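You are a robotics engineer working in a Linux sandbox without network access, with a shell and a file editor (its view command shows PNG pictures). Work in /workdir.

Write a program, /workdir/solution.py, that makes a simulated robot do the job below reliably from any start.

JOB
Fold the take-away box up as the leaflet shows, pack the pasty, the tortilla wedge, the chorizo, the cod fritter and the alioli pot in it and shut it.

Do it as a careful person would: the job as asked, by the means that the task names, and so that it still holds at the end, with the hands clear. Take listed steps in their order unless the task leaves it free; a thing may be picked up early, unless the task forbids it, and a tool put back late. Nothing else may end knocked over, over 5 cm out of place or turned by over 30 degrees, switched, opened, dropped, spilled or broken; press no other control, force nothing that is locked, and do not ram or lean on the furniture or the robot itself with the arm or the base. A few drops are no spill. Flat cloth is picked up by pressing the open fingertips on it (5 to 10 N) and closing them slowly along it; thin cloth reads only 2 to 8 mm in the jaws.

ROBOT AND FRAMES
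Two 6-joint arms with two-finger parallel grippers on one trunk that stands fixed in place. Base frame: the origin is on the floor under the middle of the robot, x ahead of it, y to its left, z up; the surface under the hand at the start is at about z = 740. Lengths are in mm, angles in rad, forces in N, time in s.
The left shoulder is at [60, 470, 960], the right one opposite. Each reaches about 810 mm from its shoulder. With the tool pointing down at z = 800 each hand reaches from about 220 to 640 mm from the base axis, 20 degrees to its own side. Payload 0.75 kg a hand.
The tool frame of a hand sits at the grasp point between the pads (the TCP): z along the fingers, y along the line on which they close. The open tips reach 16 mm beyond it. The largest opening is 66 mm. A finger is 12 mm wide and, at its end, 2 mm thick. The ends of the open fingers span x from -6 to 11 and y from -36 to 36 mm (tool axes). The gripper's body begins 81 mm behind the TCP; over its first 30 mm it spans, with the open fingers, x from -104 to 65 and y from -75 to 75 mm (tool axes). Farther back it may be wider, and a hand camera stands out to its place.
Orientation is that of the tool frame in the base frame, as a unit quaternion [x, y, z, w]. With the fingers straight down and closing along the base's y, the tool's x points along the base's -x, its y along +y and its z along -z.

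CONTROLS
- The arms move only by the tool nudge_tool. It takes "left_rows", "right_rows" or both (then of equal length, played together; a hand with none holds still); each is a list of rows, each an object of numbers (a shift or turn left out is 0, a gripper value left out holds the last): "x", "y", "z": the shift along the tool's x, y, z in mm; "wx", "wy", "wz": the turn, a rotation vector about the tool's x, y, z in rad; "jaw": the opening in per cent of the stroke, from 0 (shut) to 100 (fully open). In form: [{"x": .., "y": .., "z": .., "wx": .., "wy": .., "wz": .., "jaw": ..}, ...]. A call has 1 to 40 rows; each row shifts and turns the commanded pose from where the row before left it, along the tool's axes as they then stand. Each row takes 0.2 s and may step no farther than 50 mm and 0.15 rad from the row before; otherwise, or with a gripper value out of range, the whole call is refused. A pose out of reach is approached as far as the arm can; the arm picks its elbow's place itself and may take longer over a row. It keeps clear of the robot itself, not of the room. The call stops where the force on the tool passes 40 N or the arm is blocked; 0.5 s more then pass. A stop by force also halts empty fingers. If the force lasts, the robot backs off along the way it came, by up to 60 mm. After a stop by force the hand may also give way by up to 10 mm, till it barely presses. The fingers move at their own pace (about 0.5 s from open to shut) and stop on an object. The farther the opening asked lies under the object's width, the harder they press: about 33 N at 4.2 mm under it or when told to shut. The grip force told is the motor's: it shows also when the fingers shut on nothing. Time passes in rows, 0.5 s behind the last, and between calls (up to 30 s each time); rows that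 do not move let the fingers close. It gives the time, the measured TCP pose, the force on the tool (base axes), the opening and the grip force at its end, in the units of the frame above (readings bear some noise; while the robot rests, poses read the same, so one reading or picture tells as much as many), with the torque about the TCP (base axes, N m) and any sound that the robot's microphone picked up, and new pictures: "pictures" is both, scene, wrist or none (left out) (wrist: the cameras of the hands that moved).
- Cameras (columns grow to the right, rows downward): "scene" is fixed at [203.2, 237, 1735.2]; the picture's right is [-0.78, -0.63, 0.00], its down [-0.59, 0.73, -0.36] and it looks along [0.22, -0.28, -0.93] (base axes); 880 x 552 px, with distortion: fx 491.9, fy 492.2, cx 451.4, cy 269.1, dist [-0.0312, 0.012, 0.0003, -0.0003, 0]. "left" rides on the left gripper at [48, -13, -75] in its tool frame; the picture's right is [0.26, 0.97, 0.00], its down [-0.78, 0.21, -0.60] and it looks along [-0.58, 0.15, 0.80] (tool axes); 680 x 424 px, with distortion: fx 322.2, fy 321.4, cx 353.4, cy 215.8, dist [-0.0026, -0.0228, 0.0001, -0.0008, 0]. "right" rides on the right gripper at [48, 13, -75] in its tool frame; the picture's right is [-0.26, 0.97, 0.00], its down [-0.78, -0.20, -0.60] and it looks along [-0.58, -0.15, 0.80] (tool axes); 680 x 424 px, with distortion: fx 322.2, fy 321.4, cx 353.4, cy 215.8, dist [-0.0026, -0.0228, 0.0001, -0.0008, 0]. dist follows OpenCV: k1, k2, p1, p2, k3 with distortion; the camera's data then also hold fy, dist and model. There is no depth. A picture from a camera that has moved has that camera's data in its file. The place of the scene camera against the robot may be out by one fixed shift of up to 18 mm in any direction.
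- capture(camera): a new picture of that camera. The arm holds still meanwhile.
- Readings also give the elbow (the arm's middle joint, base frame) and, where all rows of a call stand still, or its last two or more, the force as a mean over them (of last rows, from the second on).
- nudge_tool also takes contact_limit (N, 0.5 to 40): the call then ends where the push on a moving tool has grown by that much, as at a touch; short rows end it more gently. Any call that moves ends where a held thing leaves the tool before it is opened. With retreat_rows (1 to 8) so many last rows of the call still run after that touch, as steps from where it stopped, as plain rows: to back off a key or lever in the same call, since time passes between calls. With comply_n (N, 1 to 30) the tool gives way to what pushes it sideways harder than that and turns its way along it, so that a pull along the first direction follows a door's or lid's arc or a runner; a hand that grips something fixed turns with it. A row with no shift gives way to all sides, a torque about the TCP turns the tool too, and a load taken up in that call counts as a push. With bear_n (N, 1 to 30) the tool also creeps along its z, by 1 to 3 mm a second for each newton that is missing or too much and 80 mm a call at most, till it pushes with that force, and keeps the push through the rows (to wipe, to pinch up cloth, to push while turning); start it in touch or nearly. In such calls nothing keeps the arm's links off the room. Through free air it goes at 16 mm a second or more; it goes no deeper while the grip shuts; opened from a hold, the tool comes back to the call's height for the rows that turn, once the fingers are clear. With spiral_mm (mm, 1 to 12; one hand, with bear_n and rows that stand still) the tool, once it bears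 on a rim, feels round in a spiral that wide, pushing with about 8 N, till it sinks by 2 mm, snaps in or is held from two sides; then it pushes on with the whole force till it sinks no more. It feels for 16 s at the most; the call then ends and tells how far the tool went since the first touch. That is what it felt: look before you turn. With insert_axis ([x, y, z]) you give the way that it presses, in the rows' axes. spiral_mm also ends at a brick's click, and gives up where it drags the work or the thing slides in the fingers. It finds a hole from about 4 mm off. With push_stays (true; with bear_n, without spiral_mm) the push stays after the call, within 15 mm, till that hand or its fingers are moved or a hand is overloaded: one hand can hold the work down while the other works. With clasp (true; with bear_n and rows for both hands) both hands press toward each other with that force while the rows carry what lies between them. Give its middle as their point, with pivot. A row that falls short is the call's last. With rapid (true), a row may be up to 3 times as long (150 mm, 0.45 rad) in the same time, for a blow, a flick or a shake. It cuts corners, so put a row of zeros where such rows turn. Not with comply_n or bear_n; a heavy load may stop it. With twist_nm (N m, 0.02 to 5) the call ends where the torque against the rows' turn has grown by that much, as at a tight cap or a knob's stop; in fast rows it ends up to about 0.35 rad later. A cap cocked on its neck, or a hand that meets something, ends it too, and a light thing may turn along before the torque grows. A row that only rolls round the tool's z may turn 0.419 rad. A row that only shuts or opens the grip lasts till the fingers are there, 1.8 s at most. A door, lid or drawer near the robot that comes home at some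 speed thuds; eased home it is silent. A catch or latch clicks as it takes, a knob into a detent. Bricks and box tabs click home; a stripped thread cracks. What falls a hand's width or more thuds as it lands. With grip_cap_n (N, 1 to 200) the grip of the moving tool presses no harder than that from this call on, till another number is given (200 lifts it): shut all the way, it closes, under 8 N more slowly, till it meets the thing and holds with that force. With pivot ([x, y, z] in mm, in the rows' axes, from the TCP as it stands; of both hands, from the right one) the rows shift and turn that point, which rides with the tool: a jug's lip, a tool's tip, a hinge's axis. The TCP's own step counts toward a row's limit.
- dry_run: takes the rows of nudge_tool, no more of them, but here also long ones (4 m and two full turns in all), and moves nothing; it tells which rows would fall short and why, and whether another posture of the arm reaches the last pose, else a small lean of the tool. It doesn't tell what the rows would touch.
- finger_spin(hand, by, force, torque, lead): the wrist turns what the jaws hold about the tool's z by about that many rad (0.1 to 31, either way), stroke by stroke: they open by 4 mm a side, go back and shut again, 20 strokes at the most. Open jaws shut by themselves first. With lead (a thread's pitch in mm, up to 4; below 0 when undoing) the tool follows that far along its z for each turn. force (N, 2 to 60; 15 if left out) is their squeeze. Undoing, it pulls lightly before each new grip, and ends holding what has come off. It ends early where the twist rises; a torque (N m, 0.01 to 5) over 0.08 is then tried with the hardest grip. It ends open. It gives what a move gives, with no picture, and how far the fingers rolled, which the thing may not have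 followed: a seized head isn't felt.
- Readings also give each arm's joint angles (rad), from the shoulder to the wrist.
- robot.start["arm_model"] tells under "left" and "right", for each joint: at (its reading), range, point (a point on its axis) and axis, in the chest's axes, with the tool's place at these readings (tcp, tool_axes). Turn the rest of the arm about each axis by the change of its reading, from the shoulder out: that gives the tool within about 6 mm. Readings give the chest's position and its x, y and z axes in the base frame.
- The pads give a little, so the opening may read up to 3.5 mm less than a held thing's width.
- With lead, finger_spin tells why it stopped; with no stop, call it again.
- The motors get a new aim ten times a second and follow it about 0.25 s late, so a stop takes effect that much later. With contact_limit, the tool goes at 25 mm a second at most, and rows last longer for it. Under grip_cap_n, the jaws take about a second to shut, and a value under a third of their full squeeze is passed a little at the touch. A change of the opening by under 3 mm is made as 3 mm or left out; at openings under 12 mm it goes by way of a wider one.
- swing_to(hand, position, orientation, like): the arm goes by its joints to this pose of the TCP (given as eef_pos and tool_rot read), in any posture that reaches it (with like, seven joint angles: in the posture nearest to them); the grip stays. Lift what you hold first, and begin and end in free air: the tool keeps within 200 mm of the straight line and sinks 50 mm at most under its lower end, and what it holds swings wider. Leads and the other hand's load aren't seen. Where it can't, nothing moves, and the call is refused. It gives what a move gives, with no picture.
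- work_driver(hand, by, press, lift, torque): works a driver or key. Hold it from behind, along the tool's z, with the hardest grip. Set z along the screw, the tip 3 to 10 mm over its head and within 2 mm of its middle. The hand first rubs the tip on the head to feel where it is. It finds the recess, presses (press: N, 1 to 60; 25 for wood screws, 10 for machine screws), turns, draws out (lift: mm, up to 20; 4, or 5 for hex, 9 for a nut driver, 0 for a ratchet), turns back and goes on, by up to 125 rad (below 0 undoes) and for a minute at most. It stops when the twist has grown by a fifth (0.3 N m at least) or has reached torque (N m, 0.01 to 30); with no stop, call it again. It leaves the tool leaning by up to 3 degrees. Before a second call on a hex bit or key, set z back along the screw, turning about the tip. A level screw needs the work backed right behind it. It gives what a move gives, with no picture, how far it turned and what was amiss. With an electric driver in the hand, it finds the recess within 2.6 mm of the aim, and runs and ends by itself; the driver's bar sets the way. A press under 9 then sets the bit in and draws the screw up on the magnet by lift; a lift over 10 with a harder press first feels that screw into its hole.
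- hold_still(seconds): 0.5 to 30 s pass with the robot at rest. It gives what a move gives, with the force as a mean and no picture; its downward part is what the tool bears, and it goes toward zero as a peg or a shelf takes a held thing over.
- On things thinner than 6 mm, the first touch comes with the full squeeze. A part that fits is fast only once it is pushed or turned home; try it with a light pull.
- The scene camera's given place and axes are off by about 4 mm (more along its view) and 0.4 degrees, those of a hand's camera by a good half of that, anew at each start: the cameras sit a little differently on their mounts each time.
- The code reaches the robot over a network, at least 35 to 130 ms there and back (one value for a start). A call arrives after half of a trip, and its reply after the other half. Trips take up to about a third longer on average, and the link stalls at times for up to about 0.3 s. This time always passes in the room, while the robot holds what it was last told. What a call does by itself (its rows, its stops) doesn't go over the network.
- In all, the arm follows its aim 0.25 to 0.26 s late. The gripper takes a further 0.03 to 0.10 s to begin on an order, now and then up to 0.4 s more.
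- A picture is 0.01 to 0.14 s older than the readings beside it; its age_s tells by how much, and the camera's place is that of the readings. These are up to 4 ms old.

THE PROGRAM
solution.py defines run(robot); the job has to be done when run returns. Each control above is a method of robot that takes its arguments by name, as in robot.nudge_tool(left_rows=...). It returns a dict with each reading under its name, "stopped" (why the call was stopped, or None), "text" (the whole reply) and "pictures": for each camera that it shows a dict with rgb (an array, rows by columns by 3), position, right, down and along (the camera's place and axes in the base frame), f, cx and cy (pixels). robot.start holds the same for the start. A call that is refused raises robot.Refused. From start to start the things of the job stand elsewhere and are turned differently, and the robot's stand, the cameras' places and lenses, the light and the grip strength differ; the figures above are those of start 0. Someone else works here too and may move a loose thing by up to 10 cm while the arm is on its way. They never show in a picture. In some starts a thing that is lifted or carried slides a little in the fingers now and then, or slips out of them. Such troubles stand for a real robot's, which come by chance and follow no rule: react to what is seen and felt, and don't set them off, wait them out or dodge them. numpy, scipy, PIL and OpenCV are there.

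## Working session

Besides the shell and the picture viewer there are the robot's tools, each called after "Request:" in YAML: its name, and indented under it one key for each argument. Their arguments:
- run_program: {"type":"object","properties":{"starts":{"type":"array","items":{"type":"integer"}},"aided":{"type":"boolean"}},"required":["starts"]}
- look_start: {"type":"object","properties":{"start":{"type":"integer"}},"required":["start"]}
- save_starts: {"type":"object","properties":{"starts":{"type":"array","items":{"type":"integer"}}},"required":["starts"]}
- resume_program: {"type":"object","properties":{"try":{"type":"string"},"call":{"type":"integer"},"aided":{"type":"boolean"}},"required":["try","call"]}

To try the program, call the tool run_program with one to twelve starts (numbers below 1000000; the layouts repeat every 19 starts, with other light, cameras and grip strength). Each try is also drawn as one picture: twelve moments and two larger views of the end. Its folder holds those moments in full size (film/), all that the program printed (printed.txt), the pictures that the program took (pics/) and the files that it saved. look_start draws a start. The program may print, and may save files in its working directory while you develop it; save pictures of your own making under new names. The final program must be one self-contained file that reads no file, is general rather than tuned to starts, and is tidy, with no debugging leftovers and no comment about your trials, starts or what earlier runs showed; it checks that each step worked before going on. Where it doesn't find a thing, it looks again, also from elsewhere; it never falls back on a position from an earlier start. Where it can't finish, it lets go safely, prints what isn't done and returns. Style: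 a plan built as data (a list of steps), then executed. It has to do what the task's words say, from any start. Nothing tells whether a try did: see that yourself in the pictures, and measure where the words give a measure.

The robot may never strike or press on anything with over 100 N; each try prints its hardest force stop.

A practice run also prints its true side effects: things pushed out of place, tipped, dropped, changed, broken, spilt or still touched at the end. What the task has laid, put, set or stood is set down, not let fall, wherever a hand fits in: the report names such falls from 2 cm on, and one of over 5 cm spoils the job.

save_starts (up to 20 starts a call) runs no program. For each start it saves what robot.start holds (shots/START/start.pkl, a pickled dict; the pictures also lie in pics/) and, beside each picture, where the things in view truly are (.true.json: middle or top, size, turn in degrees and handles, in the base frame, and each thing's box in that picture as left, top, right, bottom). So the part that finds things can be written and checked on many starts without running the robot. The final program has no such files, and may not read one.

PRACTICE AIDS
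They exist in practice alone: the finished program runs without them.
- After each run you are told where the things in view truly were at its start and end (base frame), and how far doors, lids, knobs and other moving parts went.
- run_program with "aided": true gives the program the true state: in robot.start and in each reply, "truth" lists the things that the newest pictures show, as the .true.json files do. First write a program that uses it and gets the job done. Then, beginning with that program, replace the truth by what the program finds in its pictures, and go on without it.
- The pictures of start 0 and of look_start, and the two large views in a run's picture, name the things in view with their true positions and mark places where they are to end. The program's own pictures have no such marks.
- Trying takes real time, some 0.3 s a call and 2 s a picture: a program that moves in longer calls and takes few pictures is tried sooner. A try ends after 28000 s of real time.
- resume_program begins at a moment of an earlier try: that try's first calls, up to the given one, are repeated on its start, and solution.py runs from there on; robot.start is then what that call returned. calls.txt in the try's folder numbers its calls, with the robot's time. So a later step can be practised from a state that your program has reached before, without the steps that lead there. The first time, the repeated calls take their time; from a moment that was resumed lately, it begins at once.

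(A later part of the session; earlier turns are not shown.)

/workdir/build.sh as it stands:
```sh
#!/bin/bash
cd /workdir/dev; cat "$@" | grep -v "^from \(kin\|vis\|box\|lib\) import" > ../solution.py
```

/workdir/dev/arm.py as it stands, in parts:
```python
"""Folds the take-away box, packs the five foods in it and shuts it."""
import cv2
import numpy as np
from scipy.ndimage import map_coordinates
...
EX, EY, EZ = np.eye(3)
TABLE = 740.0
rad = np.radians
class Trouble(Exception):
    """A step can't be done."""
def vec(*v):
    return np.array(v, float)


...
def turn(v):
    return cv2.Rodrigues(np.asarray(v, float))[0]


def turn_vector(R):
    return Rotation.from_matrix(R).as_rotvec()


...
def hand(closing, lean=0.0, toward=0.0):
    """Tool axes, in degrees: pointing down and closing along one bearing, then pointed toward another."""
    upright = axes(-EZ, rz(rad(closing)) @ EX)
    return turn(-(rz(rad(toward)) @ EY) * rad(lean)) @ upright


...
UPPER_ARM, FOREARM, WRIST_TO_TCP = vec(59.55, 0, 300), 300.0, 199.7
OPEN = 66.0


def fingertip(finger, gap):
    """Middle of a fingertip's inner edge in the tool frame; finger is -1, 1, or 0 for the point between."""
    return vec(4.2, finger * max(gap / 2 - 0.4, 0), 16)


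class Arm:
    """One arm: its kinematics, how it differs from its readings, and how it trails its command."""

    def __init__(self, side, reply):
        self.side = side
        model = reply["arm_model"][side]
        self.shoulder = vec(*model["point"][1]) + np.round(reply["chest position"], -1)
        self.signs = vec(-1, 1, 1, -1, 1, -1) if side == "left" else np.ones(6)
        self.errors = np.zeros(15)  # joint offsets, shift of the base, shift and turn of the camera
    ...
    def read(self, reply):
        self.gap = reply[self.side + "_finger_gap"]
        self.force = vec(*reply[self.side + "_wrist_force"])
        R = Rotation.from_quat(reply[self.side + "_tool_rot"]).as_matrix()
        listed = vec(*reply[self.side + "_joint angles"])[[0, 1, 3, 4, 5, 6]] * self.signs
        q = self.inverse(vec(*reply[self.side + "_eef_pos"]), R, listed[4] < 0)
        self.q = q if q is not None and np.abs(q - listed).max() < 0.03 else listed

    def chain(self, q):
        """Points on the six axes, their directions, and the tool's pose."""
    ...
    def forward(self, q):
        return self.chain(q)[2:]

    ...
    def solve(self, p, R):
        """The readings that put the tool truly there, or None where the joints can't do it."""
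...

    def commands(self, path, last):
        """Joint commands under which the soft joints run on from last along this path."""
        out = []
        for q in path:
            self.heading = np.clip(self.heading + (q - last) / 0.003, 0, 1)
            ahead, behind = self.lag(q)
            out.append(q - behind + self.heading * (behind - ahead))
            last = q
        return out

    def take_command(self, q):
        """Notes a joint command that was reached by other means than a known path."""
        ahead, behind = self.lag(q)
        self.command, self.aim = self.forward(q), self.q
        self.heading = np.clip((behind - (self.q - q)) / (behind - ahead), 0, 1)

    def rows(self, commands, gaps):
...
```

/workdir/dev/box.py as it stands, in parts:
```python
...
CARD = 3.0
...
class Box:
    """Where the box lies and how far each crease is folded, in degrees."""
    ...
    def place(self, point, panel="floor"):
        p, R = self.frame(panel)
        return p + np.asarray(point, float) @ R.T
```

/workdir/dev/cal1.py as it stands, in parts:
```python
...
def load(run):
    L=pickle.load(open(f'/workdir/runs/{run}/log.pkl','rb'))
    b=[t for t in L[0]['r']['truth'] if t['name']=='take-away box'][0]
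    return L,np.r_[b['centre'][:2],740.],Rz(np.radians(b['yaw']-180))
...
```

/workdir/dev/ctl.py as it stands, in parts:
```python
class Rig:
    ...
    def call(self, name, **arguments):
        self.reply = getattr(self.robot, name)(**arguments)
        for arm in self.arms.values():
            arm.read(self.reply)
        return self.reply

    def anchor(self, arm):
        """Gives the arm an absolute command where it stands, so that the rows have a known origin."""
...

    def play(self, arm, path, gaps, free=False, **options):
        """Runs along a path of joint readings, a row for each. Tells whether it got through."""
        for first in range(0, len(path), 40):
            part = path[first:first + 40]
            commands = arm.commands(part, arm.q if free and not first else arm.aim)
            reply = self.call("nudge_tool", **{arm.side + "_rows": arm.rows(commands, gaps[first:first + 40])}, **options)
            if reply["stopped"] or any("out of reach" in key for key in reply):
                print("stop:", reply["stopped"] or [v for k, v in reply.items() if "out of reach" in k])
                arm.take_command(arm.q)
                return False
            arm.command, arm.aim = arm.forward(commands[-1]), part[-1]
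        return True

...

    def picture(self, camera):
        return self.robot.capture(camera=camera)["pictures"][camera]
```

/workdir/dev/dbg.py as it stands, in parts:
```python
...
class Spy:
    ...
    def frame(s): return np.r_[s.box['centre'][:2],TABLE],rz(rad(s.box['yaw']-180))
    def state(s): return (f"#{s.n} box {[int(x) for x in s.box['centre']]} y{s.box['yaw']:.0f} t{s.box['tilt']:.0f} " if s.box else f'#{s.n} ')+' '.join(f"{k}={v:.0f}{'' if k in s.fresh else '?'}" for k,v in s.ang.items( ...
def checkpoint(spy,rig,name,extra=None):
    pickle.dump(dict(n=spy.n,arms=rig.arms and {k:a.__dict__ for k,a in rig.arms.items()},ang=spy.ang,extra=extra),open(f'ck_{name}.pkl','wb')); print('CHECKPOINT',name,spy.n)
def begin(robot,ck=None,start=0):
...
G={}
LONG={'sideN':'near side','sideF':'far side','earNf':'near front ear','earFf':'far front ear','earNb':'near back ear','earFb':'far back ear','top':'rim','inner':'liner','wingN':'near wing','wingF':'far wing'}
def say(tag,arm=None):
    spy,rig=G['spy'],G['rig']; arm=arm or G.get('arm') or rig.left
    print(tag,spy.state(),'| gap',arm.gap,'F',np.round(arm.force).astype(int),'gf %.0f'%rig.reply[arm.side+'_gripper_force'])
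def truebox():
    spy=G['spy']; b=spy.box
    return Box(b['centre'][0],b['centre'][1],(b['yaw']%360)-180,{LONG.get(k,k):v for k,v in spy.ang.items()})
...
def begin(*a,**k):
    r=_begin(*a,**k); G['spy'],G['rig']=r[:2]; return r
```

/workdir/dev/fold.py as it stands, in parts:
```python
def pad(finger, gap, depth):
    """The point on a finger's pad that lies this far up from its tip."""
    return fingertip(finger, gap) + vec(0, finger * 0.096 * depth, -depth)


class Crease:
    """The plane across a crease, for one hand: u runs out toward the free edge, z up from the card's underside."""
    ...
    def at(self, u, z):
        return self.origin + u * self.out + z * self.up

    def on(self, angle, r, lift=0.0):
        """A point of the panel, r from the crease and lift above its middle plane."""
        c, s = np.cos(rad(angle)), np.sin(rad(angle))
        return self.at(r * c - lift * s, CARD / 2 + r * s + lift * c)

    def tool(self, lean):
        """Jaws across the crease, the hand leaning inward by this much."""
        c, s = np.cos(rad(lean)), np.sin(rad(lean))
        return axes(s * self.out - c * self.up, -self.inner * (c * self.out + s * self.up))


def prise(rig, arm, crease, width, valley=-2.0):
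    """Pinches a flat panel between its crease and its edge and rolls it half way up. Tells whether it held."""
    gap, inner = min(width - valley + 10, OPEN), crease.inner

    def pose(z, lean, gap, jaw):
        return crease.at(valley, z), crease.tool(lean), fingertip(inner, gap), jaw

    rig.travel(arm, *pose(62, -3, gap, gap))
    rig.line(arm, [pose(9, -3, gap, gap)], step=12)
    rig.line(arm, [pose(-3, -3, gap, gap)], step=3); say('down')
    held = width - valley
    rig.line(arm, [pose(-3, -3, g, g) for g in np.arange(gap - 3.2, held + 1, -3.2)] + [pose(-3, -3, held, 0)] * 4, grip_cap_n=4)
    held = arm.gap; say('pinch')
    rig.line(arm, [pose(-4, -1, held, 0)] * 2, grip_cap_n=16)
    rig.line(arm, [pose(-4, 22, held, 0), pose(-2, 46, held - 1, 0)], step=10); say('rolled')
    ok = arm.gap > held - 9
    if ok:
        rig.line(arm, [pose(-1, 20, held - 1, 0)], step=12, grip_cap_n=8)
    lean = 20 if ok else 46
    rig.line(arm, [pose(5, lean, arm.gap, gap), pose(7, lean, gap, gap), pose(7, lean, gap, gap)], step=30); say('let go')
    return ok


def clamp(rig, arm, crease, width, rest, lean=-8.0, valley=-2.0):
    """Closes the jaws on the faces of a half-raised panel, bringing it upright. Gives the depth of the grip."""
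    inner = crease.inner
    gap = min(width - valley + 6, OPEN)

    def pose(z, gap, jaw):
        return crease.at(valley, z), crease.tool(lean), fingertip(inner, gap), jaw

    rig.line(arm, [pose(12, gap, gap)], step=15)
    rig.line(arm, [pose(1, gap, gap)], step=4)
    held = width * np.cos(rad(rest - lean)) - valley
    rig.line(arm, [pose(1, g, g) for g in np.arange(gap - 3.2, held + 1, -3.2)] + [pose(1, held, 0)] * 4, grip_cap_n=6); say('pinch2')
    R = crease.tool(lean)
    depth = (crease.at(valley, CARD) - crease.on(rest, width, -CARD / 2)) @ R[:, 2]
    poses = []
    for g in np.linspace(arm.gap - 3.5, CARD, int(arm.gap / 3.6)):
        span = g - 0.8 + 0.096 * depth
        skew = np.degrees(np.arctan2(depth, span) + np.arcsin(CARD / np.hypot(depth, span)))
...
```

```bash
cd /workdir/dev; python3 - <<'EOF'
s=open('arm.py').read()
s=s.replace('''import cv2
import numpy as np''','''from typing import NamedTuple

import cv2
import numpy as np''')
s=s.replace('''OPEN = 66.0
''','''COMPLIANCE = vec(7.6, 3.2, 3.0, 14, 4.5, 30) / 1000  # rad per N m
OPEN = 66.0
''')
s=s.replace('''class Arm:''','''class Pose(NamedTuple):
    """A point of the tool (local) is to be at this point, with these axes, this opening and this downward push."""
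    point: np.ndarray
    axes: np.ndarray
    local: np.ndarray = fingertip(0, 0)
    gap: float = None
    press: float = 0.0


class Arm:''')
s=s.replace('''    def commands(self''','''    def strain(self, q, point, press):
        """How far the joints give when the tool pushes down at this point."""
        points, directions = self.chain(q)[:2]
        return COMPLIANCE * [d @ np.cross(point - a, -EZ) * press / 1000 for a, d in zip(points, directions)]

    def commands(self''')
s=s.replace('''        self.command, self.aim = self.forward(q), self.q
''','''        self.command, self.aim, self.strained, self.press = self.forward(q), self.q, self.q, 0.0
''')
open('arm.py','w').write(s)
s=open('ctl.py').read()
a=s.index('    def play('); b=s.index('    def picture(')
s=s[:a]+'''    def play(self, arm, path, free=False, **options):
        """Runs along a path of (joint readings, their strain, opening, push), a row for each. Tells whether it got through."""
        for first in range(0, len(path), 40):
            joints, strains, gaps, presses = zip(*path[first:first + 40])
            strained = np.add(joints, strains)
            commands = arm.commands(strained, arm.q if free and not first else arm.strained)
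            reply = self.call("nudge_tool", **{arm.side + "_rows": arm.rows(commands, gaps)}, **options)
            if reply["stopped"] or any("out of reach" in key for key in reply):
                print("stop:", reply["stopped"] or [v for k, v in reply.items() if "out of reach" in k])
                arm.take_command(arm.q)
                return False
            arm.command, arm.aim, arm.strained, arm.press = arm.forward(commands[-1]), joints[-1], strained[-1], presses[-1]
        return True

    def line(self, arm, poses, step=20.0, free=False, **options):
        """Moves the tool straight through these poses."""
        (p, R), pressed = arm.pose(arm.aim), arm.press
        path = []
        for target, Q, local, gap, press in poses:
            start, swing = p + R @ local, turn_vector(R.T @ Q)
            count = int(np.ceil(max(np.linalg.norm(target - start) / step, np.linalg.norm(swing) * 150 / step,
                                    np.linalg.norm(swing) / 0.11, abs(press - pressed) / 7, 1)))
            for t in np.arange(1, count + 1) / count:
                S, point, push = R @ turn(swing * t), start + (target - start) * t, pressed + (press - pressed) * t
                q = arm.solve(point - S @ local, S)
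                if q is None:
                    raise Trouble(f"the {arm.side} hand can't reach {np.round(target)}")
                path.append((q, arm.strain(q, point, push), gap, push))
            p, R, pressed = target - Q @ local, Q, press
        return self.play(arm, path, free, **options)

    def travel(self, arm, pose):
        """Goes through free air, joint by joint evenly."""
        goal = arm.solve(pose.point - pose.axes @ pose.local, pose.axes)
        if goal is None:
            raise Trouble(f"the {arm.side} hand can't reach {np.round(pose.point)}")
        change = goal - arm.aim
        count = int(np.ceil(max(np.abs(change[:3]).sum() / 0.07, np.abs(change[3:]).sum() / 0.09, 1)))
        return self.play(arm, [(arm.aim + change * t, np.zeros(6), pose.gap, 0.0) for t in np.arange(1, count + 1) / count], True)

'''+s[b:]
open('ctl.py','w').write(s)
s=open('fold.py').read()
s=s[:s.index('def prise(')]+'''def prise(rig, arm, crease, width, valley=-2.0):
    """Pinches a flat panel between its crease and its edge and rolls it half way up. Tells whether it held."""
    gap, inner = min(width - valley + 10, OPEN), crease.inner

    def pose(z, lean, gap, jaw, press=0):
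        return Pose(crease.at(valley, z), crease.tool(lean), fingertip(inner, gap), jaw, press)

    rig.travel(arm, pose(62, -3, gap, gap))
    rig.line(arm, [pose(9, -3, gap, gap)], step=12)
    rig.line(arm, [pose(CARD, -3, gap, gap), pose(CARD, -3, gap, gap, 16)], step=3); say('down')
    held = width - valley
    rig.line(arm, [pose(CARD, -3, g, g, 16) for g in np.arange(gap - 3.2, held + 1, -3.2)] + [pose(CARD, -3, held, 0, 16)] * 4, grip_cap_n=4)
    held = arm.gap; say('pinch')
    rig.line(arm, [pose(CARD, -1, held, 0, 18)] * 2, grip_cap_n=16)
    rig.line(arm, [pose(CARD, 22, held, 0, 18), pose(CARD, 46, held - 1, 0, 12)], step=10); say('rolled')
    ok = arm.gap > held - 9
    if ok:
        rig.line(arm, [pose(CARD, 20, held - 1, 0, 10)], step=12, grip_cap_n=8)
    lean = 20 if ok else 46
    rig.line(arm, [pose(5, lean, arm.gap, gap), pose(7, lean, gap, gap), pose(7, lean, gap, gap)], step=30); say('let go')
    return ok


def clamp(rig, arm, crease, width, rest, lean=-3.0, valley=-2.0, height=5.5):
    """Closes the jaws on the faces of a half-raised panel, bringing it upright. Gives the depth of the grip."""
    inner = crease.inner
    gap = min(width - valley + 8, OPEN)
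    R = crease.tool(lean)

    def pose(z, gap, jaw):
        return Pose(crease.at(valley, z), R, fingertip(inner, gap), jaw)

    rig.line(arm, [pose(12, gap, gap)], step=15)
    rig.line(arm, [pose(height, gap, gap)], step=4)
    depth = (crease.at(valley, height) - crease.on(rest, width, -CARD / 2)) @ R[:, 2]
    held = width * np.cos(rad(rest - lean)) - valley
    poses = [pose(height, g, g) for g in np.arange(gap - 3.2, held - 3, -3.2)]
    for g in np.linspace(held - 7, CARD, int(held / 3.8)):
        span = g - 0.8 + 0.096 * depth
        skew = np.degrees(np.arctan2(depth, span) + np.arcsin(CARD / np.hypot(depth, span)))
        poses.append(Pose(crease.on(lean + skew, width, -CARD / 2) + 1.0 * crease.up, R, pad(-inner, g, depth), g - 1.5))
    rig.line(arm, poses + [poses[-1]._replace(gap=0)] * 2, step=30, grip_cap_n=200); say(f'clamped depth {depth:.1f}')
    return depth


def swing(rig, arm, crease, r, angles, press=4, **options):
    """Turns a panel that is held by its faces, with the fingertips r from its crease."""
    path = np.concatenate([np.linspace(a, b, int(abs(b - a) / 5) + 2)[1:] for a, b in zip(angles, angles[1:])])
    return rig.line(arm, [Pose(crease.on(a, r), crease.tool(a - 90), gap=0, press=press) for a in path], step=30, **options)


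def slide(rig, arm, box, goal, spot=(0, 0, 0), closing=0):
    """Presses both fingertips on the card and takes the box along to the goal."""

    def pose(b, z, press=0):
        return Pose(b.place(vec(*spot) + z * EZ), hand(b.yaw + closing), gap=OPEN, press=press)

    rig.travel(arm, pose(box, 75))
    rig.line(arm, [pose(box, 10)], step=15)
    rig.line(arm, [pose(box, CARD), pose(box, CARD, 14)], step=3)
    rig.line(arm, [pose(goal, CARD, 14)], step=10)
    rig.line(arm, [pose(goal, CARD), pose(goal, 10), pose(goal, 75)], step=15)
'''
open('fold.py','w').write(s)
EOF
cat > e3.py <<'EOF'
def panel_up(rig,arm,name,width,inner,top,back):
    for k in range(3):
        if prise(rig,arm,Crease(truebox(),name,inner),width): break
    c=Crease(truebox(),name,inner)
    d=clamp(rig,arm,c,width,22)
    swing(rig,arm,c,width-d,(82,top)); say('over')
    swing(rig,arm,c,width-d,(top,back),press=0); say('back')
    R=c.tool(back-90)
    rig.line(arm,[Pose(c.on(back,width-d),R,gap=24)]*3); say('open')
    rig.line(arm,[Pose(c.on(back,70),R,gap=24)]); say('REST')
    return c
def run(robot):
    spy,rig,_=begin(robot); L=rig.left
    try:
        rig.anchor(L)
        slide(rig,L,truebox(),Box(415,260,0)); say('slid')
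        panel_up(rig,L,'near side',48,1,139,86)
        panel_up(rig,L,'far side',48,-1,139,86)
        checkpoint(spy,rig,'sides')
    finally: pickle.dump(spy.log,open('log.pkl','wb'))
EOF
../build.sh arm.py ctl.py box.py fold.py dbg.py e3.py
```

```text
(no output)
```

Request:
run_program:
  starts: [0]
  aided: true

```text
start 0: the program ran to its end; ended at 155 s after 64 calls; force stops 0; side effects: none; picture: runs/020_start0/film.png
truly, at the start (base frame, mm): take-away box middle [458.0, 229.0, 741.0], turned 180.0 degrees; pasty middle [328.0, -305.0, 754.0], turned -86.0 degrees; take-away box inside top [458.0, 227.0, 743.0], turned 180.0 degrees; tortilla wedge middle [390.0, -305.0, 757.0], turned -90.0 degrees; chorizo middle [452.0, -305.0, 756.0], turned -96.0 degrees; cod fritter middle [510.0, -305.0, 758.0], turned -82.0 degrees; alioli pot middle [572.0, -305.0, 759.0], turned -90.0 degrees; black order tray middle [450.0, -305.0, 746.0], turned -90.0 degrees; take-away box right back ear middle [338.0, 104.0, 741.0], turned to 0.0 degrees (shut 90.0, open 0.0); take-away box right lid wing middle [347.0, -20.0, 741.0], turned to 0.0 degrees (shut 90.0, open 0.0); take-away box lid flap middle [458.0, -133.0, 741.0], turned to 0.0 degrees (shut 90.0, open 0.0); take-away box back wall middle [458.0, 103.0, 741.0], turned to -0.0 degrees (shut 90.0, open 0.0); take-away box lid middle [458.0, -17.0, 741.0], turned to 0.0 degrees (shut 90.0, open 0.0); take-away box right side middle [338.0, 229.0, 741.0], turned to 0.0 degrees (shut 90.0, open 0.0); take-away box left lid wing middle [569.0, -21.0, 741.0], turned to 0.0 degrees (shut 90.0, open 0.0); take-away box left back ear middle [578.0, 104.0, 741.0], turned to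 0.0 degrees (shut 90.0, open 0.0)
truly, at the end (base frame, mm): take-away box middle [346.0, 296.0, 742.0], turned -163.0 degrees; pasty middle [328.0, -305.0, 754.0], turned -86.0 degrees; take-away box inside top [347.0, 294.0, 743.0], turned -163.0 degrees; tortilla wedge middle [390.0, -305.0, 757.0], turned -90.0 degrees; chorizo middle [452.0, -305.0, 756.0], turned -96.0 degrees; cod fritter middle [510.0, -305.0, 758.0], turned -82.0 degrees; alioli pot middle [572.0, -305.0, 759.0], turned -90.0 degrees; take-away box left side middle [462.0, 331.0, 742.0], turned to -0.5 degrees (shut 90.0, open 0.0); take-away box left back ear middle [498.0, 212.0, 742.0], turned to 1.1 degrees (shut 90.0, open 0.0); take-away box left front ear middle [424.0, 453.0, 742.0], turned to 0.1 degrees (shut 90.0, open 0.0); take-away box back wall middle [383.0, 176.0, 742.0], turned to -0.3 degrees (shut 90.0, open 0.0); take-away box front wall middle [309.0, 416.0, 742.0], turned to 0.1 degrees (shut 90.0, open 0.0); take-away box wall top middle [301.0, 442.0, 742.0], turned to -0.1 degrees (shut 90.0, open 0.0); take-away box inner wall middle [294.0, 468.0, 742.0], turned to -0.0 degrees (shut 90.0, open 0.0); take-away box right side middle [231.0, 261.0, 744.0], turned to 5.5 degrees (shut 90.0, open 0.0); take-away box left lid wing middle [526.0, 90.0, 742.0], turned to 0.1 degrees (shut 90.0, open 0.0)
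truly, parts that move: take-away box right back ear turns from 90 (shut) to 0 (open) degrees: 0 at the start, 0 to 1.4 on the way, 1 at the end; take-away box right lid wing turns from 90 (shut) to 0 (open) degrees: 0 at the start, 0 to 0.8 on the way, 0.8 at the end; take-away box lid flap turns from 90 (shut) to 0 (open) degrees: 0 at the start, 0 to 0 on the way, 0 at the end; take-away box back wall turns from 90 (shut) to 0 (open) degrees: -0 at the start, -1.2 to 0.1 on the way, -0.3 at the end; take-away box lid turns from 90 (shut) to 0 (open) degrees: 0 at the start, 0 to 0 on the way, 0 at the end; take-away box right side turns from 90 (shut) to 0 (open) degrees: 0 at the start, 0 to 5.6 on the way, 5.5 at the end; take-away box left lid wing turns from 90 (shut) to 0 (open) degrees: 0 at the start, 0 to 0.1 on the way, 0.1 at the end; take-away box left back ear turns from 90 (shut) to 0 (open) degrees: 0 at the start, 0 to 1.3 on the way, 1.1 at the end
amped depth 15.0 #30 box [390, 271, 742] y-178 t0 earNb=1 wingN=1 sideN=6 earFb=1? earNf=1 | gap 0.0 F [-2  3  2] gf 25
over #31 box [390, 271, 742] y-178 t0 earNb=1 wingN=1? sideN=6 earFb=1 earNf=1 | gap 0.0 F [-8  4  4] gf 26
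back #32 box [390, 271, 742] y-178 t0 earNb=1 wingN=1 sideN=6 earFb=1? earNf=1 | gap 0.0 F [ 5 -4 -4] gf 26
open #33 box [390, 271, 742] y-178 t0 earNb=1 wingN=1 sideN=6 earFb=1? earNf=1 | gap 24.1 F [ 6 -4 -4] gf 0
REST #34 box [390, 271, 742] y-178 t0 earNb=1 wingN=1 sideN=6 earFb=1? earNf=1 | gap 24.1 F [ 0  1 -6] gf 0
down #37 box [390, 271, 742] y-178 t0 earNb=1? wingN=1? sideN=6 earFb=1 earNf=1? | gap 59.4 F [-2  0 19] gf 0
pinch #38 box [388, 271, 742] y-178 t0 earNb=1? wingN=1? sideN=6 earFb=1 earNf=1? | gap 41.4 F [ 8 -2  5] gf 4
rolled #40 box [371, 272, 742] y-177 t0 earNb=1? wingN=1? sideN=6 earFb=1 earNf=1? | gap 0.0 F [ 2 -1  3] gf 25
let go #41 box [366, 270, 745] y-178 t1 earNb=1? wingN=1? back=-1 sideN=6 earFb=1 sideF=-1 earNf=1? | gap 60.2 F [ 0  0 -7] gf 0
down #45 box [402, 299, 741] y-163 t0 earNb=1 wingN=1? sideN=6 earFb=1 earNf=1? | gap 59.1 F [ 1 -1 22] gf 0
pinch #46 box [390, 300, 741] y-163 t0 earNb=1 wingN=1? sideN=6 earFb=1 earNf=1? | gap 37.8 F [ 8 -1  4] gf 1
rolled #48 box [365, 300, 742] y-162 t0 earNb=1 wingN=1? sideN=6 earFb=1 earNf=1? | gap 0.0 F [ 2 -2  3] gf 25
let go #49 box [361, 299, 742] y-162 t0 earNb=1 wingN=1? sideN=6 earFb=1 earNf=1? | gap 59.6 F [-1  1 -7] gf 0
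down #53 box [361, 299, 742] y-162 t0 earNb=1? wingN=1? sideN=6 earFb=1 earNf=1? | gap 59.1 F [-4  1 18] gf 0
pinch #54 box [361, 300, 741] y-162 t0 earNb=1? wingN=1? sideN=6 earFb=1 earNf=1? | gap 46.2 F [ 9 -2  4] gf 6
rolled #56 box [352, 298, 742] y-162 t0 earNb=1? wingN=1? sideN=6 earFb=1 earNf=1? | gap 0.0 F [ 2 -1  3] gf 18
let go #57 box [347, 295, 743] y-163 t1 earNb=1? wingN=1? back=-1 sideN=6 earFb=1 sideF=-1 earNf=1? | gap 59.6 F [-1  0 -7] gf 0
clamped depth 15.0 #60 box [346, 296, 742] y-163 t0 earNb=1? wingN=1? sideN=6 earFb=1 earNf=1? | gap 0.0 F [10 -3 -4] gf 24
over #61 box [346, 296, 742] y-163 t0 earNb=1 wingN=1? sideN=6 earFb=1 earNf=1? | gap 0.0 F [ 2 -1  3] gf 24
back #62 box [346, 296, 742] y-163 t0 earNb=1? wingN=1? sideN=6 earFb=1 earNf=1? | gap 0.0 F [-8  3  3] gf 24
open #63 box [346, 296, 742] y-163 t0 earNb=1? wingN=1? sideN=6 earFb=1 earNf=1? | gap 24.1 F [-8  4  1] gf 0
REST #64 box [346, 296, 742] y-163 t0 earNb=1? wingN=1? sideN=6 earFb=1 earNf=1? | gap 24.1 F [-2  0 -6] gf 0
CHECKPOINT sides 64
```

```bash
cd /workdir; head -18 runs/020_start0/printed.txt | sed -E 's/ (ear|wing)[A-Za-z]+=-?[01]\??//g'; cat > /tmp/a.py <<'EOF'
exec(open('dev/arm.py').read())
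import pickle,sys
np.set_printoptions(precision=1,suppress=True,linewidth=200)
L=pickle.load(open('runs/020_start0/log.pkl','rb')); st=pickle.load(open('shots/0/start.pkl','rb'))
a=Arm('left',st); a.errors=pickle.load(open('dev/errs.pkl','rb'))[0]['left']
for i in [9,10,11,12,16,17,18,19,37,38,39,41,42,43,44,45,46]:
    n,k,r=L[i-1]; a.read(r); g=a.gap; b=[t for t in r['truth'] if t['name']=='take-away box']
    print(i,a.point(fingertip(1,g)),a.point(fingertip(-1,g)),a.force,g, len(k.get('left_rows',[])),b and b[0]['centre'])
EOF
python3 /tmp/a.py
```

```text
slid #6 box [426, 251, 741] y-178 t0  | gap 66.1 F [ 0  1 -6] gf 0
down #9 box [426, 251, 741] y-178 t0  | gap 60.2 F [ 0  0 19] gf 1
pinch #10 box [425, 251, 741] y-178 t0  | gap 49.8 F [-4  2 18] gf 4
rolled #12 box [419, 253, 742] y-178 t0  | gap 0.0 F [-8  4  3] gf 25
let go #13 box [419, 253, 742] y-177 t0  | gap 60.5 F [10 -5 -6] gf 0
down #16 box [419, 253, 741] y-177 t0  | gap 60.8 F [ 2  0 20] gf 1
pinch #17 box [418, 253, 741] y-177 t0  | gap 51.8 F [-4  3 17] gf 3
rolled #19 box [410, 256, 742] y-177 t0  | gap 0.0 F [-7  4  2] gf 19
let go #20 box [398, 262, 748] y-176 t2 back=-1 | gap 59.9 F [ 8 -3 -6] gf 0
down #23 box [396, 264, 741] y-177 t0 sideN=1 | gap 59.9 F [ 0  2 19] gf 0
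pinch #24 box [395, 264, 741] y-177 t0 sideN=1 | gap 52.9 F [-6  4 19] gf 4
rolled #26 box [391, 266, 742] y-177 t0 sideN=5 | gap 1.4 F [-8  4  4] gf 0
let go #27 box [379, 271, 751] y-177 t5 sideN=5 | gap 59.9 F [ 9 -4 -6] gf 0
clamped depth 15.0 #30 box [390, 271, 742] y-178 t0 sideN=6 | gap 0.0 F [-2  3  2] gf 25
over #31 box [390, 271, 742] y-178 t0 sideN=6 | gap 0.0 F [-8  4  4] gf 26
back #32 box [390, 271, 742] y-178 t0 sideN=6 | gap 0.0 F [ 5 -4 -4] gf 26
open #33 box [390, 271, 742] y-178 t0 sideN=6 | gap 24.1 F [ 6 -4 -4] gf 0
REST #34 box [390, 271, 742] y-178 t0 sideN=6 | gap 24.1 F [ 0  1 -6] gf 0
9 [330.9 248.2 743.6] [271.6 246.2 740.5] [ 0.2 -0.3 18.6] 60.2 6 [426.0, 251.0, 741.0]
10 [330.1 248.5 743.3] [281.2 246.7 741.2] [-3.7  1.8 18.3] 49.8 6 [425.0, 251.0, 741.0]
11 [330.3 248.6 743.4] [281.5 246.8 742.9] [-5.4  4.3 18.8] 49.6 2 [425.0, 251.0, 741.0]
12 [313.6 250.2 754.3] [313.6 250.2 754.3] [-8.2  4.3  3.3] 0.0 14 [419.0, 253.0, 742.0]
16 [326.  248.  743.2] [266.1 244.9 740. ] [ 1.8  0.4 19.9] 60.8 6 [419.0, 253.0, 741.0]
17 [325.  248.  743.2] [274.1 245.4 740.6] [-4.   3.3 17. ] 51.8 6 [418.0, 253.0, 741.0]
18 [323.4 247.8 743.4] [274.2 245.3 742.7] [-4.9  3.4 18.6] 50.1 2 [418.0, 253.0, 741.0]
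19 [306.6 250.4 754.9] [306.6 250.4 754.9] [-7.2  3.9  2.3] 0.0 14 [410.0, 256.0, 742.0]
37 [544.1 276.3 741.5] [485.6 274.2 744.3] [-2.2  0.2 18.7] 59.4 6 [390.0, 271.0, 742.0]
38 [530.6 276.5 742.1] [490.1 274.8 744.1] [ 7.6 -1.8  4.7] 41.4 6 [388.0, 271.0, 742.0]
39 [520.5 277.4 743.7] [495.3 276.3 743.9] [ 9.9 -4.5  5.7] 26.0 2 [377.0, 271.0, 741.0]
41 [526.  275.  791.6] [484.7 273.9 749. ] [-0.3  0.  -7.3] 60.2 5 [366.0, 270.0, 745.0]
42 [536.  333.3 795.3] [478.8 323.9 782.2] [-8.6  4.4  0.8] 60.2 40 [401.0, 299.0, 742.0]
43 [521.6 274.8 800.8] [462.3 272.5 803.7] [-6.   3.2  0.9] 60.2 12 [401.0, 299.0, 742.0]
44 [521.9 274.7 748.7] [462.6 272.4 751.6] [ 1.4 -0.5  3.2] 60.2 5 [401.0, 299.0, 742.0]
45 [522.5 274.9 744.2] [464.4 272.5 746.6] [ 0.6 -1.4 21.5] 59.1 6 [402.0, 299.0, 741.0]
46 [508.5 275.8 744.5] [471.6 274.4 745.8] [ 8.2 -1.3  3.8] 37.8 6 [390.0, 300.0, 741.0]
```

```bash
cd /workdir/dev; python3 - <<'EOF'
s=open('fold.py').read()
a=s.index('def prise('); b=s.index('def clamp(')
s=s[:a]+'''def tip_height(arm, finger):
    """How far the lowest corner of a fingertip reads above the table."""
    corners = fingertip(finger, arm.gap) + np.array([(x, finger * y, 0) for x in (-4.7, 4.7) for y in (0, 2.9)])
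    return min(arm.point(corner)[2] for corner in corners) - TABLE


def prise(rig, arm, crease, width, inset=6.0, squeeze=16, press=22):
    """Pinches a flat panel between its crease and its edge and rolls it half way up. Tells whether it held."""
    gap, inner = min(width + inset + 7, OPEN), crease.inner

    def pose(u, z, lean, gap, jaw=None, press=0):
        return Pose(crease.at(u, z), crease.tool(lean), fingertip(inner, gap), jaw, press)

    def across():
        return (arm.point(fingertip(inner, arm.gap)) - crease.origin) @ crease.out

    rig.travel(arm, pose(-inset, 65, -7, gap, gap))
    rig.line(arm, [pose(-inset, 14, -7, gap)], step=12)
    rig.line(arm, [pose(-inset, 7.5, -7, gap), pose(-inset, 7.5, -7, gap, press=12)], step=3)
    table = tip_height(arm, -inner)
    rig.line(arm, [pose(-inset, 3.5, -3, gap, press=12), pose(-inset, 3.5, 1, gap, press=12)], step=5)
    card = tip_height(arm, inner)
    level = -np.degrees((card - table - 0.9) / gap); say(f'table {table:.1f} card {card:.1f} level {level:.1f}')
    u = -inset
    for top in (20, 48, 48, 48):
        rig.line(arm, [pose(u, card, level, gap, press=press)] * 2, step=5); h0=tip_height(arm,-inner)-table
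        rig.line(arm, [pose(u, card, level, gap, width - u - 8, press)] * 5, grip_cap_n=squeeze)
        held, u = arm.gap, across(); say(f'pinch u {u:.1f} h {h0:.1f} {tip_height(arm,-inner)-table:.1f} {tip_height(arm,inner)-card:.1f}')
        u = -inset + (gap - held) / 2
        rig.line(arm, [pose(u, card, top, held, press=press)], step=8); say(f'rolled u {across():.1f}')
        ok = arm.gap > width - 6
        back = top * 0.4 if ok else top
        rig.line(arm, [pose(u, card, back, held, press=8), pose(u - 2, card, back, gap, gap, 8)], step=15)
        rig.line(arm, [pose(-inset, card, back, gap, press=8)], step=15); say(f'let go u {across():.1f}'); u = -inset
        if ok and top > 40:
            return True
    return False


'''+s[b:]
open('fold.py','w').write(s)
s=open('dbg.py').read()
s=s.replace("if abs(v)>0.6)","if abs(v)>1.9)")
open('dbg.py','w').write(s)
EOF
cat > e3.py <<'EOF'
def panel_up(rig,arm,name,width,inner,top,back):
    if not prise(rig,arm,Crease(truebox(),name,inner),width): raise Trouble('prise')
    c=Crease(truebox(),name,inner)
    d=clamp(rig,arm,c,width,22)
    swing(rig,arm,c,width-d,(82,top)); say('over')
    swing(rig,arm,c,width-d,(top,back),press=0); say('back')
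    R=c.tool(back-90)
    rig.line(arm,[Pose(c.on(back,width-d),R,gap=24)]*3); say('open')
    rig.line(arm,[Pose(c.on(back,70),R,gap=24)]); say('REST')
    return c
def run(robot):
    spy,rig,_=begin(robot); L=rig.left
    try:
        rig.anchor(L)
        slide(rig,L,truebox(),Box(415,260,0)); say('slid')
        panel_up(rig,L,'near side',48,1,139,86)
        checkpoint(spy,rig,'near')
        panel_up(rig,L,'far side',48,-1,139,86)
        checkpoint(spy,rig,'sides')
    except Trouble as e: print(e)
    finally: pickle.dump(spy.log,open('log.pkl','wb'))
EOF
../build.sh arm.py ctl.py box.py fold.py dbg.py e3.py
```

```text
(no output)
```

Request:
run_program:
  starts: [0]
  aided: true

```text
start 0: the program ran to its end; ended at 116 s after 48 calls; force stops 0; side effects: none; picture: runs/021_start0/film.png
truly, at the start (base frame, mm): take-away box middle [458.0, 229.0, 741.0], turned 180.0 degrees; pasty middle [328.0, -305.0, 754.0], turned -86.0 degrees; take-away box inside top [458.0, 227.0, 743.0], turned 180.0 degrees; tortilla wedge middle [390.0, -305.0, 757.0], turned -90.0 degrees; chorizo middle [452.0, -305.0, 756.0], turned -96.0 degrees; cod fritter middle [510.0, -305.0, 758.0], turned -82.0 degrees; alioli pot middle [572.0, -305.0, 759.0], turned -90.0 degrees; black order tray middle [450.0, -305.0, 746.0], turned -90.0 degrees; take-away box right back ear middle [338.0, 104.0, 741.0], turned to 0.0 degrees (shut 90.0, open 0.0); take-away box right lid wing middle [347.0, -20.0, 741.0], turned to 0.0 degrees (shut 90.0, open 0.0); take-away box lid flap middle [458.0, -133.0, 741.0], turned to 0.0 degrees (shut 90.0, open 0.0); take-away box back wall middle [458.0, 103.0, 741.0], turned to -0.0 degrees (shut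 90.0, open 0.0); take-away box lid middle [458.0, -17.0, 741.0], turned to 0.0 degrees (shut 90.0, open 0.0); take-away box right side middle [338.0, 229.0, 741.0], turned to 0.0 degrees (shut 90.0, open 0.0); take-away box left lid wing middle [569.0, -21.0, 741.0], turned to 0.0 degrees (shut 90.0, open 0.0); take-away box left back ear middle [578.0, 104.0, 741.0], turned to 0.0 degrees (shut 90.0, open 0.0)
truly, at the end (base frame, mm): take-away box middle [422.0, 249.0, 742.0], turned -177.0 degrees; pasty middle [328.0, -305.0, 754.0], turned -86.0 degrees; take-away box inside top [422.0, 247.0, 743.0], turned -177.0 degrees; tortilla wedge middle [390.0, -305.0, 757.0], turned -90.0 degrees; chorizo middle [452.0, -305.0, 756.0], turned -96.0 degrees; cod fritter middle [510.0, -305.0, 758.0], turned -82.0 degrees; alioli pot middle [572.0, -305.0, 759.0], turned -90.0 degrees; take-away box left side middle [542.0, 254.0, 742.0], turned to 0.1 degrees (shut 90.0, open 0.0); take-away box left back ear middle [548.0, 129.0, 742.0], turned to 0.1 degrees (shut 90.0, open 0.0); take-away box left front ear middle [536.0, 382.0, 742.0], turned to 0.0 degrees (shut 90.0, open 0.0); take-away box back wall middle [428.0, 123.0, 742.0], turned to -0.0 degrees (shut 90.0, open 0.0); take-away box front wall middle [416.0, 374.0, 742.0], turned to 0.0 degrees (shut 90.0, open 0.0); take-away box wall top middle [414.0, 402.0, 742.0], turned to -0.0 degrees (shut 90.0, open 0.0); take-away box inner wall middle [413.0, 428.0, 742.0], turned to -0.0 degrees (shut 90.0, open 0.0); take-away box right side middle [301.0, 243.0, 742.0], turned to 0.0 degrees (shut 90.0, open 0.0); take-away box left lid wing middle [544.0, 5.0, 742.0], turned to 0.0 degrees (shut 90.0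, open 0.0)
truly, parts that move: take-away box right back ear turns from 90 (shut) to 0 (open) degrees: 0 at the start, 0 to 0.1 on the way, 0.1 at the end; take-away box right lid wing turns from 90 (shut) to 0 (open) degrees: 0 at the start, 0 to 0 on the way, 0 at the end; take-away box lid flap turns from 90 (shut) to 0 (open) degrees: 0 at the start, 0 to 0 on the way, 0 at the end; take-away box back wall turns from 90 (shut) to 0 (open) degrees: -0 at the start, -0 to -0 on the way, -0 at the end; take-away box lid turns from 90 (shut) to 0 (open) degrees: 0 at the start, 0 to 0 on the way, 0 at the end; take-away box right side turns from 90 (shut) to 0 (open) degrees: 0 at the start, 0 to 0.1 on the way, 0 at the end; take-away box left lid wing turns from 90 (shut) to 0 (open) degrees: 0 at the start, 0 to 0 on the way, 0 at the end; take-away box left back ear turns from 90 (shut) to 0 (open) degrees: 0 at the start, 0 to 0.1 on the way, 0.1 at the end
slid #6 box [425, 251, 742] y-178 t0  | gap 66.1 F [ 0  1 -6] gf 0
table 0.3 card 3.5 level -2.2 #10 box [425, 251, 741] y-178 t0  | gap 60.8 F [-5  5 15] gf 0
pinch u -3.4 h 0.9 1.2 0.1 #12 box [424, 251, 741] y-178 t0  | gap 52.9 F [ 1  0 23] gf 16
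rolled u -1.3 #13 box [423, 251, 741] y-178 t0  | gap 45.4 F [ 0  3 17] gf 0
let go u -4.1 #15 box [425, 251, 741] y-178 t0  | gap 60.5 F [-5  4 10] gf 0
pinch u 3.0 h 1.6 1.2 -0.4 #17 box [424, 251, 741] y-178 t0  | gap 46.5 F [ 4 -3  7] gf 2
rolled u 3.0 #18 box [424, 251, 741] y-178 t0  | gap 44.0 F [-5  2 20] gf 0
let go u -0.2 #20 box [428, 251, 741] y-178 t0  | gap 59.9 F [-9  4  8] gf 0
clamped depth 15.0 #23 box [432, 251, 742] y-179 t0  | gap 0.0 F [-6  4  1] gf 26
over #24 box [432, 251, 742] y-179 t0  | gap 0.0 F [-9  5  3] gf 26
back #25 box [432, 251, 742] y-179 t0  | gap 0.0 F [ 6 -5 -4] gf 26
open #26 box [432, 251, 742] y-179 t0  | gap 24.1 F [ 6 -5 -5] gf 0
REST #27 box [432, 251, 742] y-179 t0  | gap 24.1 F [ 0  1 -6] gf 0
CHECKPOINT near 27
table 1.2 card 4.1 level -1.9 #31 box [432, 251, 742] y-179 t0  | gap 61.3 F [10 -4  5] gf 0
pinch u -5.2 h -0.0 0.1 -0.2 #33 box [434, 251, 741] y-179 t0  | gap 54.6 F [-8  3 23] gf 14
rolled u -3.2 #34 box [432, 250, 741] y-179 t0  | gap 45.6 F [ 3 -2 13] gf 0
let go u -5.0 #36 box [431, 250, 741] y-178 t0  | gap 60.8 F [12 -5  0] gf 0
pinch u -3.4 h 0.3 0.0 -0.3 #38 box [432, 249, 741] y-178 t0  | gap 51.5 F [-5  3 25] gf 15
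rolled u -3.6 #39 box [431, 249, 741] y-178 t0  | gap 44.5 F [-3  2 24] gf 0
let go u -5.2 #41 box [429, 249, 742] y-178 t0  | gap 60.5 F [10 -5  0] gf 0
clamped depth 15.0 #44 box [422, 249, 742] y-177 t0  | gap 0.0 F [14 -6 -4] gf 25
over #45 box [422, 249, 742] y-177 t0  | gap 0.0 F [ 1 -2  2] gf 26
back #46 box [422, 249, 742] y-177 t0  | gap 0.0 F [-11   4   1] gf 25
open #47 box [422, 249, 742] y-177 t0  | gap 24.1 F [-11   5   2] gf 0
REST #48 box [422, 249, 742] y-177 t0  | gap 24.1 F [-1 -1 -4] gf 0
CHECKPOINT sides 48
```

```bash
cd /workdir/dev; cat > e4.py <<'EOF'
def trial(rig,arm,name,inner,lean,press,cap,inset,rate,card,width=48):
    crease=Crease(truebox(),name,inner); gap=width+inset+5; spy=G['spy']; key={v:k for k,v in LONG.items()}[name]
    def pose(u, z, lean, gap, jaw=None, press=0): return Pose(crease.at(u, z), crease.tool(lean), fingertip(inner, gap), jaw, press)
    def tips():
        c=Crease(truebox(),name,inner)
        return ' '.join(f"{(arm.point(fingertip(f,arm.gap))-c.origin)@c.out:5.1f},{tip_height(arm,f):.1f}" for f in (inner,-inner))
    rig.line(arm,[pose(-inset,16,lean,gap,gap)],step=20,grip_cap_n=200)
    rig.line(arm,[pose(-inset,card,lean,gap),pose(-inset,card,lean,gap,press=press)],step=3); a=tips(); f0=arm.force[2]
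    rig.line(arm,[pose(-inset,card,lean,gap,0,press)]*8,grip_cap_n=cap); b=tips(); held=arm.gap; f1=arm.force[2]; gf=rig.reply['left_gripper_force']
    u=-inset+(gap-held)/2
    rig.line(arm,[pose(u,card,l,held,0,press) for l in np.arange(lean+rate,7,rate)]); c=tips()
    print(f'{name[:3]} l{lean} P{press} c{cap} i{inset} r{rate}| {a} F{f0:.0f}| {b} F{f1:.0f} gf{gf:.0f}| {c} -> {spy.ang.get(key,0):.1f}')
    rig.line(arm,[pose(u,card+1,7,held,gap,0)]*3+[pose(u,16,7,gap,gap,0)],step=30,grip_cap_n=200)
def run(robot):
    spy,rig,_=begin(robot); L=rig.left
    try:
        rig.anchor(L)
        slide(rig,L,truebox(),Box(415,260,0)); say('slid')
        for name,inner,card in (('near side',1,3.5),('far side',-1,4.1)):
          rig.travel(L,Pose(Crease(truebox(),name,inner).at(20,50),Crease(truebox(),name,inner).tool(0)))
          for lean,press,cap,inset,rate in [(-2.2,20,16,6,1),(-2.2,20,16,6,3),(-2.2,20,8,6,1),(-2.2,10,8,6,1),(-3.2,20,16,6,1),(-3.2,20,16,6,0.5),(-1.4,20,16,6,1),(-1.4,20,8,6,1),(-2.2,20,16,11,1),(-2.2,26,24,6,1)]:
            trial(rig,L,name,inner,lean,press,cap,inset,rate,card)
          rig.line(L,[Pose(Crease(truebox(),name,inner).at(20,50),Crease(truebox(),name,inner).tool(0))])
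    except Trouble as e: print(e)
    finally: pickle.dump(spy.log,open('log.pkl','wb'))
EOF
../build.sh arm.py ctl.py box.py fold.py dbg.py e4.py
```

```text
(no output)
```

Request:
run_program:
  starts: [0]
  aided: true

```text
start 0: the program ran to its end; ended at 316 s after 110 calls; force stops 0; side effects: none; picture: runs/022_start0/film.png
truly, at the start (base frame, mm): take-away box middle [458.0, 229.0, 741.0], turned 180.0 degrees; pasty middle [328.0, -305.0, 754.0], turned -86.0 degrees; take-away box inside top [458.0, 227.0, 743.0], turned 180.0 degrees; tortilla wedge middle [390.0, -305.0, 757.0], turned -90.0 degrees; chorizo middle [452.0, -305.0, 756.0], turned -96.0 degrees; cod fritter middle [510.0, -305.0, 758.0], turned -82.0 degrees; alioli pot middle [572.0, -305.0, 759.0], turned -90.0 degrees; black order tray middle [450.0, -305.0, 746.0], turned -90.0 degrees; take-away box right back ear middle [338.0, 104.0, 741.0], turned to 0.0 degrees (shut 90.0, open 0.0); take-away box right lid wing middle [347.0, -20.0, 741.0], turned to 0.0 degrees (shut 90.0, open 0.0); take-away box lid flap middle [458.0, -133.0, 741.0], turned to 0.0 degrees (shut 90.0, open 0.0); take-away box back wall middle [458.0, 103.0, 741.0], turned to -0.0 degrees (shut 90.0, open 0.0); take-away box lid middle [458.0, -17.0, 741.0], turned to 0.0 degrees (shut 90.0, open 0.0); take-away box right side middle [338.0, 229.0, 741.0], turned to 0.0 degrees (shut 90.0, open 0.0); take-away box left lid wing middle [569.0, -21.0, 741.0], turned to 0.0 degrees (shut 90.0, open 0.0); take-away box left back ear middle [578.0, 104.0, 741.0], turned to 0.0 degrees (shut 90.0, open 0.0)
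truly, at the end (base frame, mm): take-away box middle [389.0, 235.0, 742.0], turned -170.0 degrees; pasty middle [328.0, -305.0, 754.0], turned -86.0 degrees; take-away box inside top [389.0, 233.0, 743.0], turned -170.0 degrees; tortilla wedge middle [390.0, -305.0, 757.0], turned -90.0 degrees; chorizo middle [452.0, -305.0, 756.0], turned -96.0 degrees; cod fritter middle [510.0, -305.0, 758.0], turned -82.0 degrees; alioli pot middle [572.0, -305.0, 759.0], turned -90.0 degrees; take-away box left side middle [507.0, 255.0, 742.0], turned to 0.0 degrees (shut 90.0, open 0.0); take-away box left back ear middle [529.0, 132.0, 742.0], turned to 0.4 degrees (shut 90.0, open 0.0); take-away box left front ear middle [485.0, 381.0, 742.0], turned to 0.1 degrees (shut 90.0, open 0.0); take-away box back wall middle [410.0, 111.0, 741.0], turned to -0.0 degrees (shut 90.0, open 0.0); take-away box front wall middle [367.0, 359.0, 742.0], turned to 0.0 degrees (shut 90.0, open 0.0); take-away box wall top middle [362.0, 386.0, 742.0], turned to -0.0 degrees (shut 90.0, open 0.0); take-away box inner wall middle [358.0, 412.0, 742.0], turned to 0.0 degrees (shut 90.0, open 0.0); take-away box right side middle [270.0, 214.0, 742.0], turned to 0.0 degrees (shut 90.0, open 0.0); take-away box left lid wing middle [541.0, 8.0, 742.0], turned to 0.1 degrees (shut 90.0, open 0.0)
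truly, parts that move: take-away box right back ear turns from 90 (shut) to 0 (open) degrees: 0 at the start, 0 to 0.1 on the way, 0.1 at the end; take-away box right lid wing turns from 90 (shut) to 0 (open) degrees: 0 at the start, 0 to 0 on the way, 0 at the end; take-away box lid flap turns from 90 (shut) to 0 (open) degrees: 0 at the start, 0 to 0 on the way, 0 at the end; take-away box back wall turns from 90 (shut) to 0 (open) degrees: -0 at the start, -0 to 0.1 on the way, -0 at the end; take-away box lid turns from 90 (shut) to 0 (open) degrees: 0 at the start, 0 to 0 on the way, 0 at the end; take-away box right side turns from 90 (shut) to 0 (open) degrees: 0 at the start, 0 to 11.6 on the way, 0 at the end; take-away box left lid wing turns from 90 (shut) to 0 (open) degrees: 0 at the start, 0 to 0.1 on the way, 0.1 at the end; take-away box left back ear turns from 90 (shut) to 0 (open) degrees: 0 at the start, 0 to 0.4 on the way, 0.4 at the end
slid #6 box [426, 251, 742] y-178 t0  | gap 66.1 F [ 0  1 -6] gf 0
nea l-2.2 P20 c16 i6 r1|  -5.5,3.6  52.8,1.4 F24|  -5.0,3.3  47.1,1.3 F22 gf15|  -1.4,3.2  23.2,6.5 -> 0.3
nea l-2.2 P20 c16 i6 r3|  -6.0,3.3  53.0,1.1 F18|  -5.0,3.2  47.1,1.4 F23 gf16|  -5.1,3.1  46.3,9.5 -> 10.3
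nea l-2.2 P20 c8 i6 r1|  -4.9,3.3  53.1,1.3 F21|  -4.5,3.5  48.2,1.5 F19 gf7|  -4.0,3.4  31.3,7.9 -> 0.7
nea l-2.2 P10 c8 i6 r1|  -5.4,3.5  52.5,1.3 F11|  -3.2,3.3  47.8,1.5 F15 gf9|  -1.0,3.2  35.0,8.0 -> 0.0
nea l-3.2 P20 c16 i6 r1|  -5.7,3.5  52.5,0.3 F19|  -3.6,3.4  47.9,0.7 F22 gf16|   2.1,2.8  46.8,8.9 -> 9.5
nea l-3.2 P20 c16 i6 r0.5|  -6.3,3.4  51.9,0.2 F21|  -5.9,3.3  47.6,0.3 F18 gf14|  -3.4,3.1  46.7,9.6 -> 11.2
nea l-1.4 P20 c16 i6 r1|  -7.2,3.5  51.4,2.0 F20|  -5.8,3.4  47.4,2.1 F20 gf16|  -0.5,3.3  30.4,7.4 -> 0.0
nea l-1.4 P20 c8 i6 r1|  -6.3,3.4  52.0,1.9 F22|  -6.2,3.6  47.3,1.9 F22 gf8|  -5.6,3.2  36.0,8.1 -> 0.2
nea l-2.2 P20 c16 i11 r1| -11.9,3.3  51.3,0.7 F20| -10.4,3.3  47.5,0.9 F24 gf16| -10.7,3.2  46.6,10.5 -> 11.6
nea l-2.2 P26 c24 i6 r1|  -7.8,3.0  51.2,0.6 F25|  -5.1,3.0  47.0,0.8 F30 gf19|  -2.8,3.3  37.8,8.5 -> 0.0
far l-2.2 P20 c16 i6 r1|  -2.4,4.1  55.6,2.2 F21|  -1.8,3.8  46.4,1.5 F25 gf16|   7.3,4.0  15.7,5.2 -> -0.0
far l-2.2 P20 c16 i6 r3|  -2.3,3.8  55.7,1.8 F21|  -2.3,4.0  46.5,1.6 F24 gf16|   4.4,4.2  10.3,5.2 -> 0.0
far l-2.2 P20 c8 i6 r1|  -3.6,3.8  54.4,1.6 F24|  -3.3,3.6  47.3,1.0 F24 gf7|  -3.4,3.8  47.0,9.6 -> 8.6
far l-2.2 P10 c8 i6 r1|  -2.7,4.0  55.8,1.8 F16|  -2.1,3.8  46.9,1.3 F17 gf9|   4.4,4.4  37.0,8.5 -> 0.0
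far l-3.2 P20 c16 i6 r1|  -1.9,4.2  56.1,1.2 F20|   2.6,3.6  47.1,1.2 F22 gf13|  10.8,4.0  15.6,4.8 -> -0.0
far l-3.2 P20 c16 i6 r0.5|  -2.7,3.7  55.2,1.1 F22|  -1.5,3.8  46.6,1.2 F23 gf15|  16.7,3.9  16.7,4.2 -> -0.0
far l-1.4 P20 c16 i6 r1|  -3.6,4.0  55.0,2.4 F22|  -3.3,4.0  46.6,2.2 F24 gf14|   5.3,3.8  25.1,6.0 -> -0.0
far l-1.4 P20 c8 i6 r1|  -3.5,4.0  54.8,2.3 F23|  -2.8,3.8  47.4,2.0 F26 gf5|  -3.1,4.1  33.7,8.1 -> 0.5
far l-2.2 P20 c16 i11 r1|  -7.1,3.8  56.5,1.5 F23|  -7.0,3.6  46.8,1.1 F25 gf16|   4.0,3.7  35.5,7.5 -> -0.0
far l-2.2 P26 c24 i6 r1|  -3.2,3.7  55.1,1.5 F27|  -2.8,3.6  46.2,1.3 F29 gf19|   9.5,3.7   9.5,4.0 -> -0.0
```

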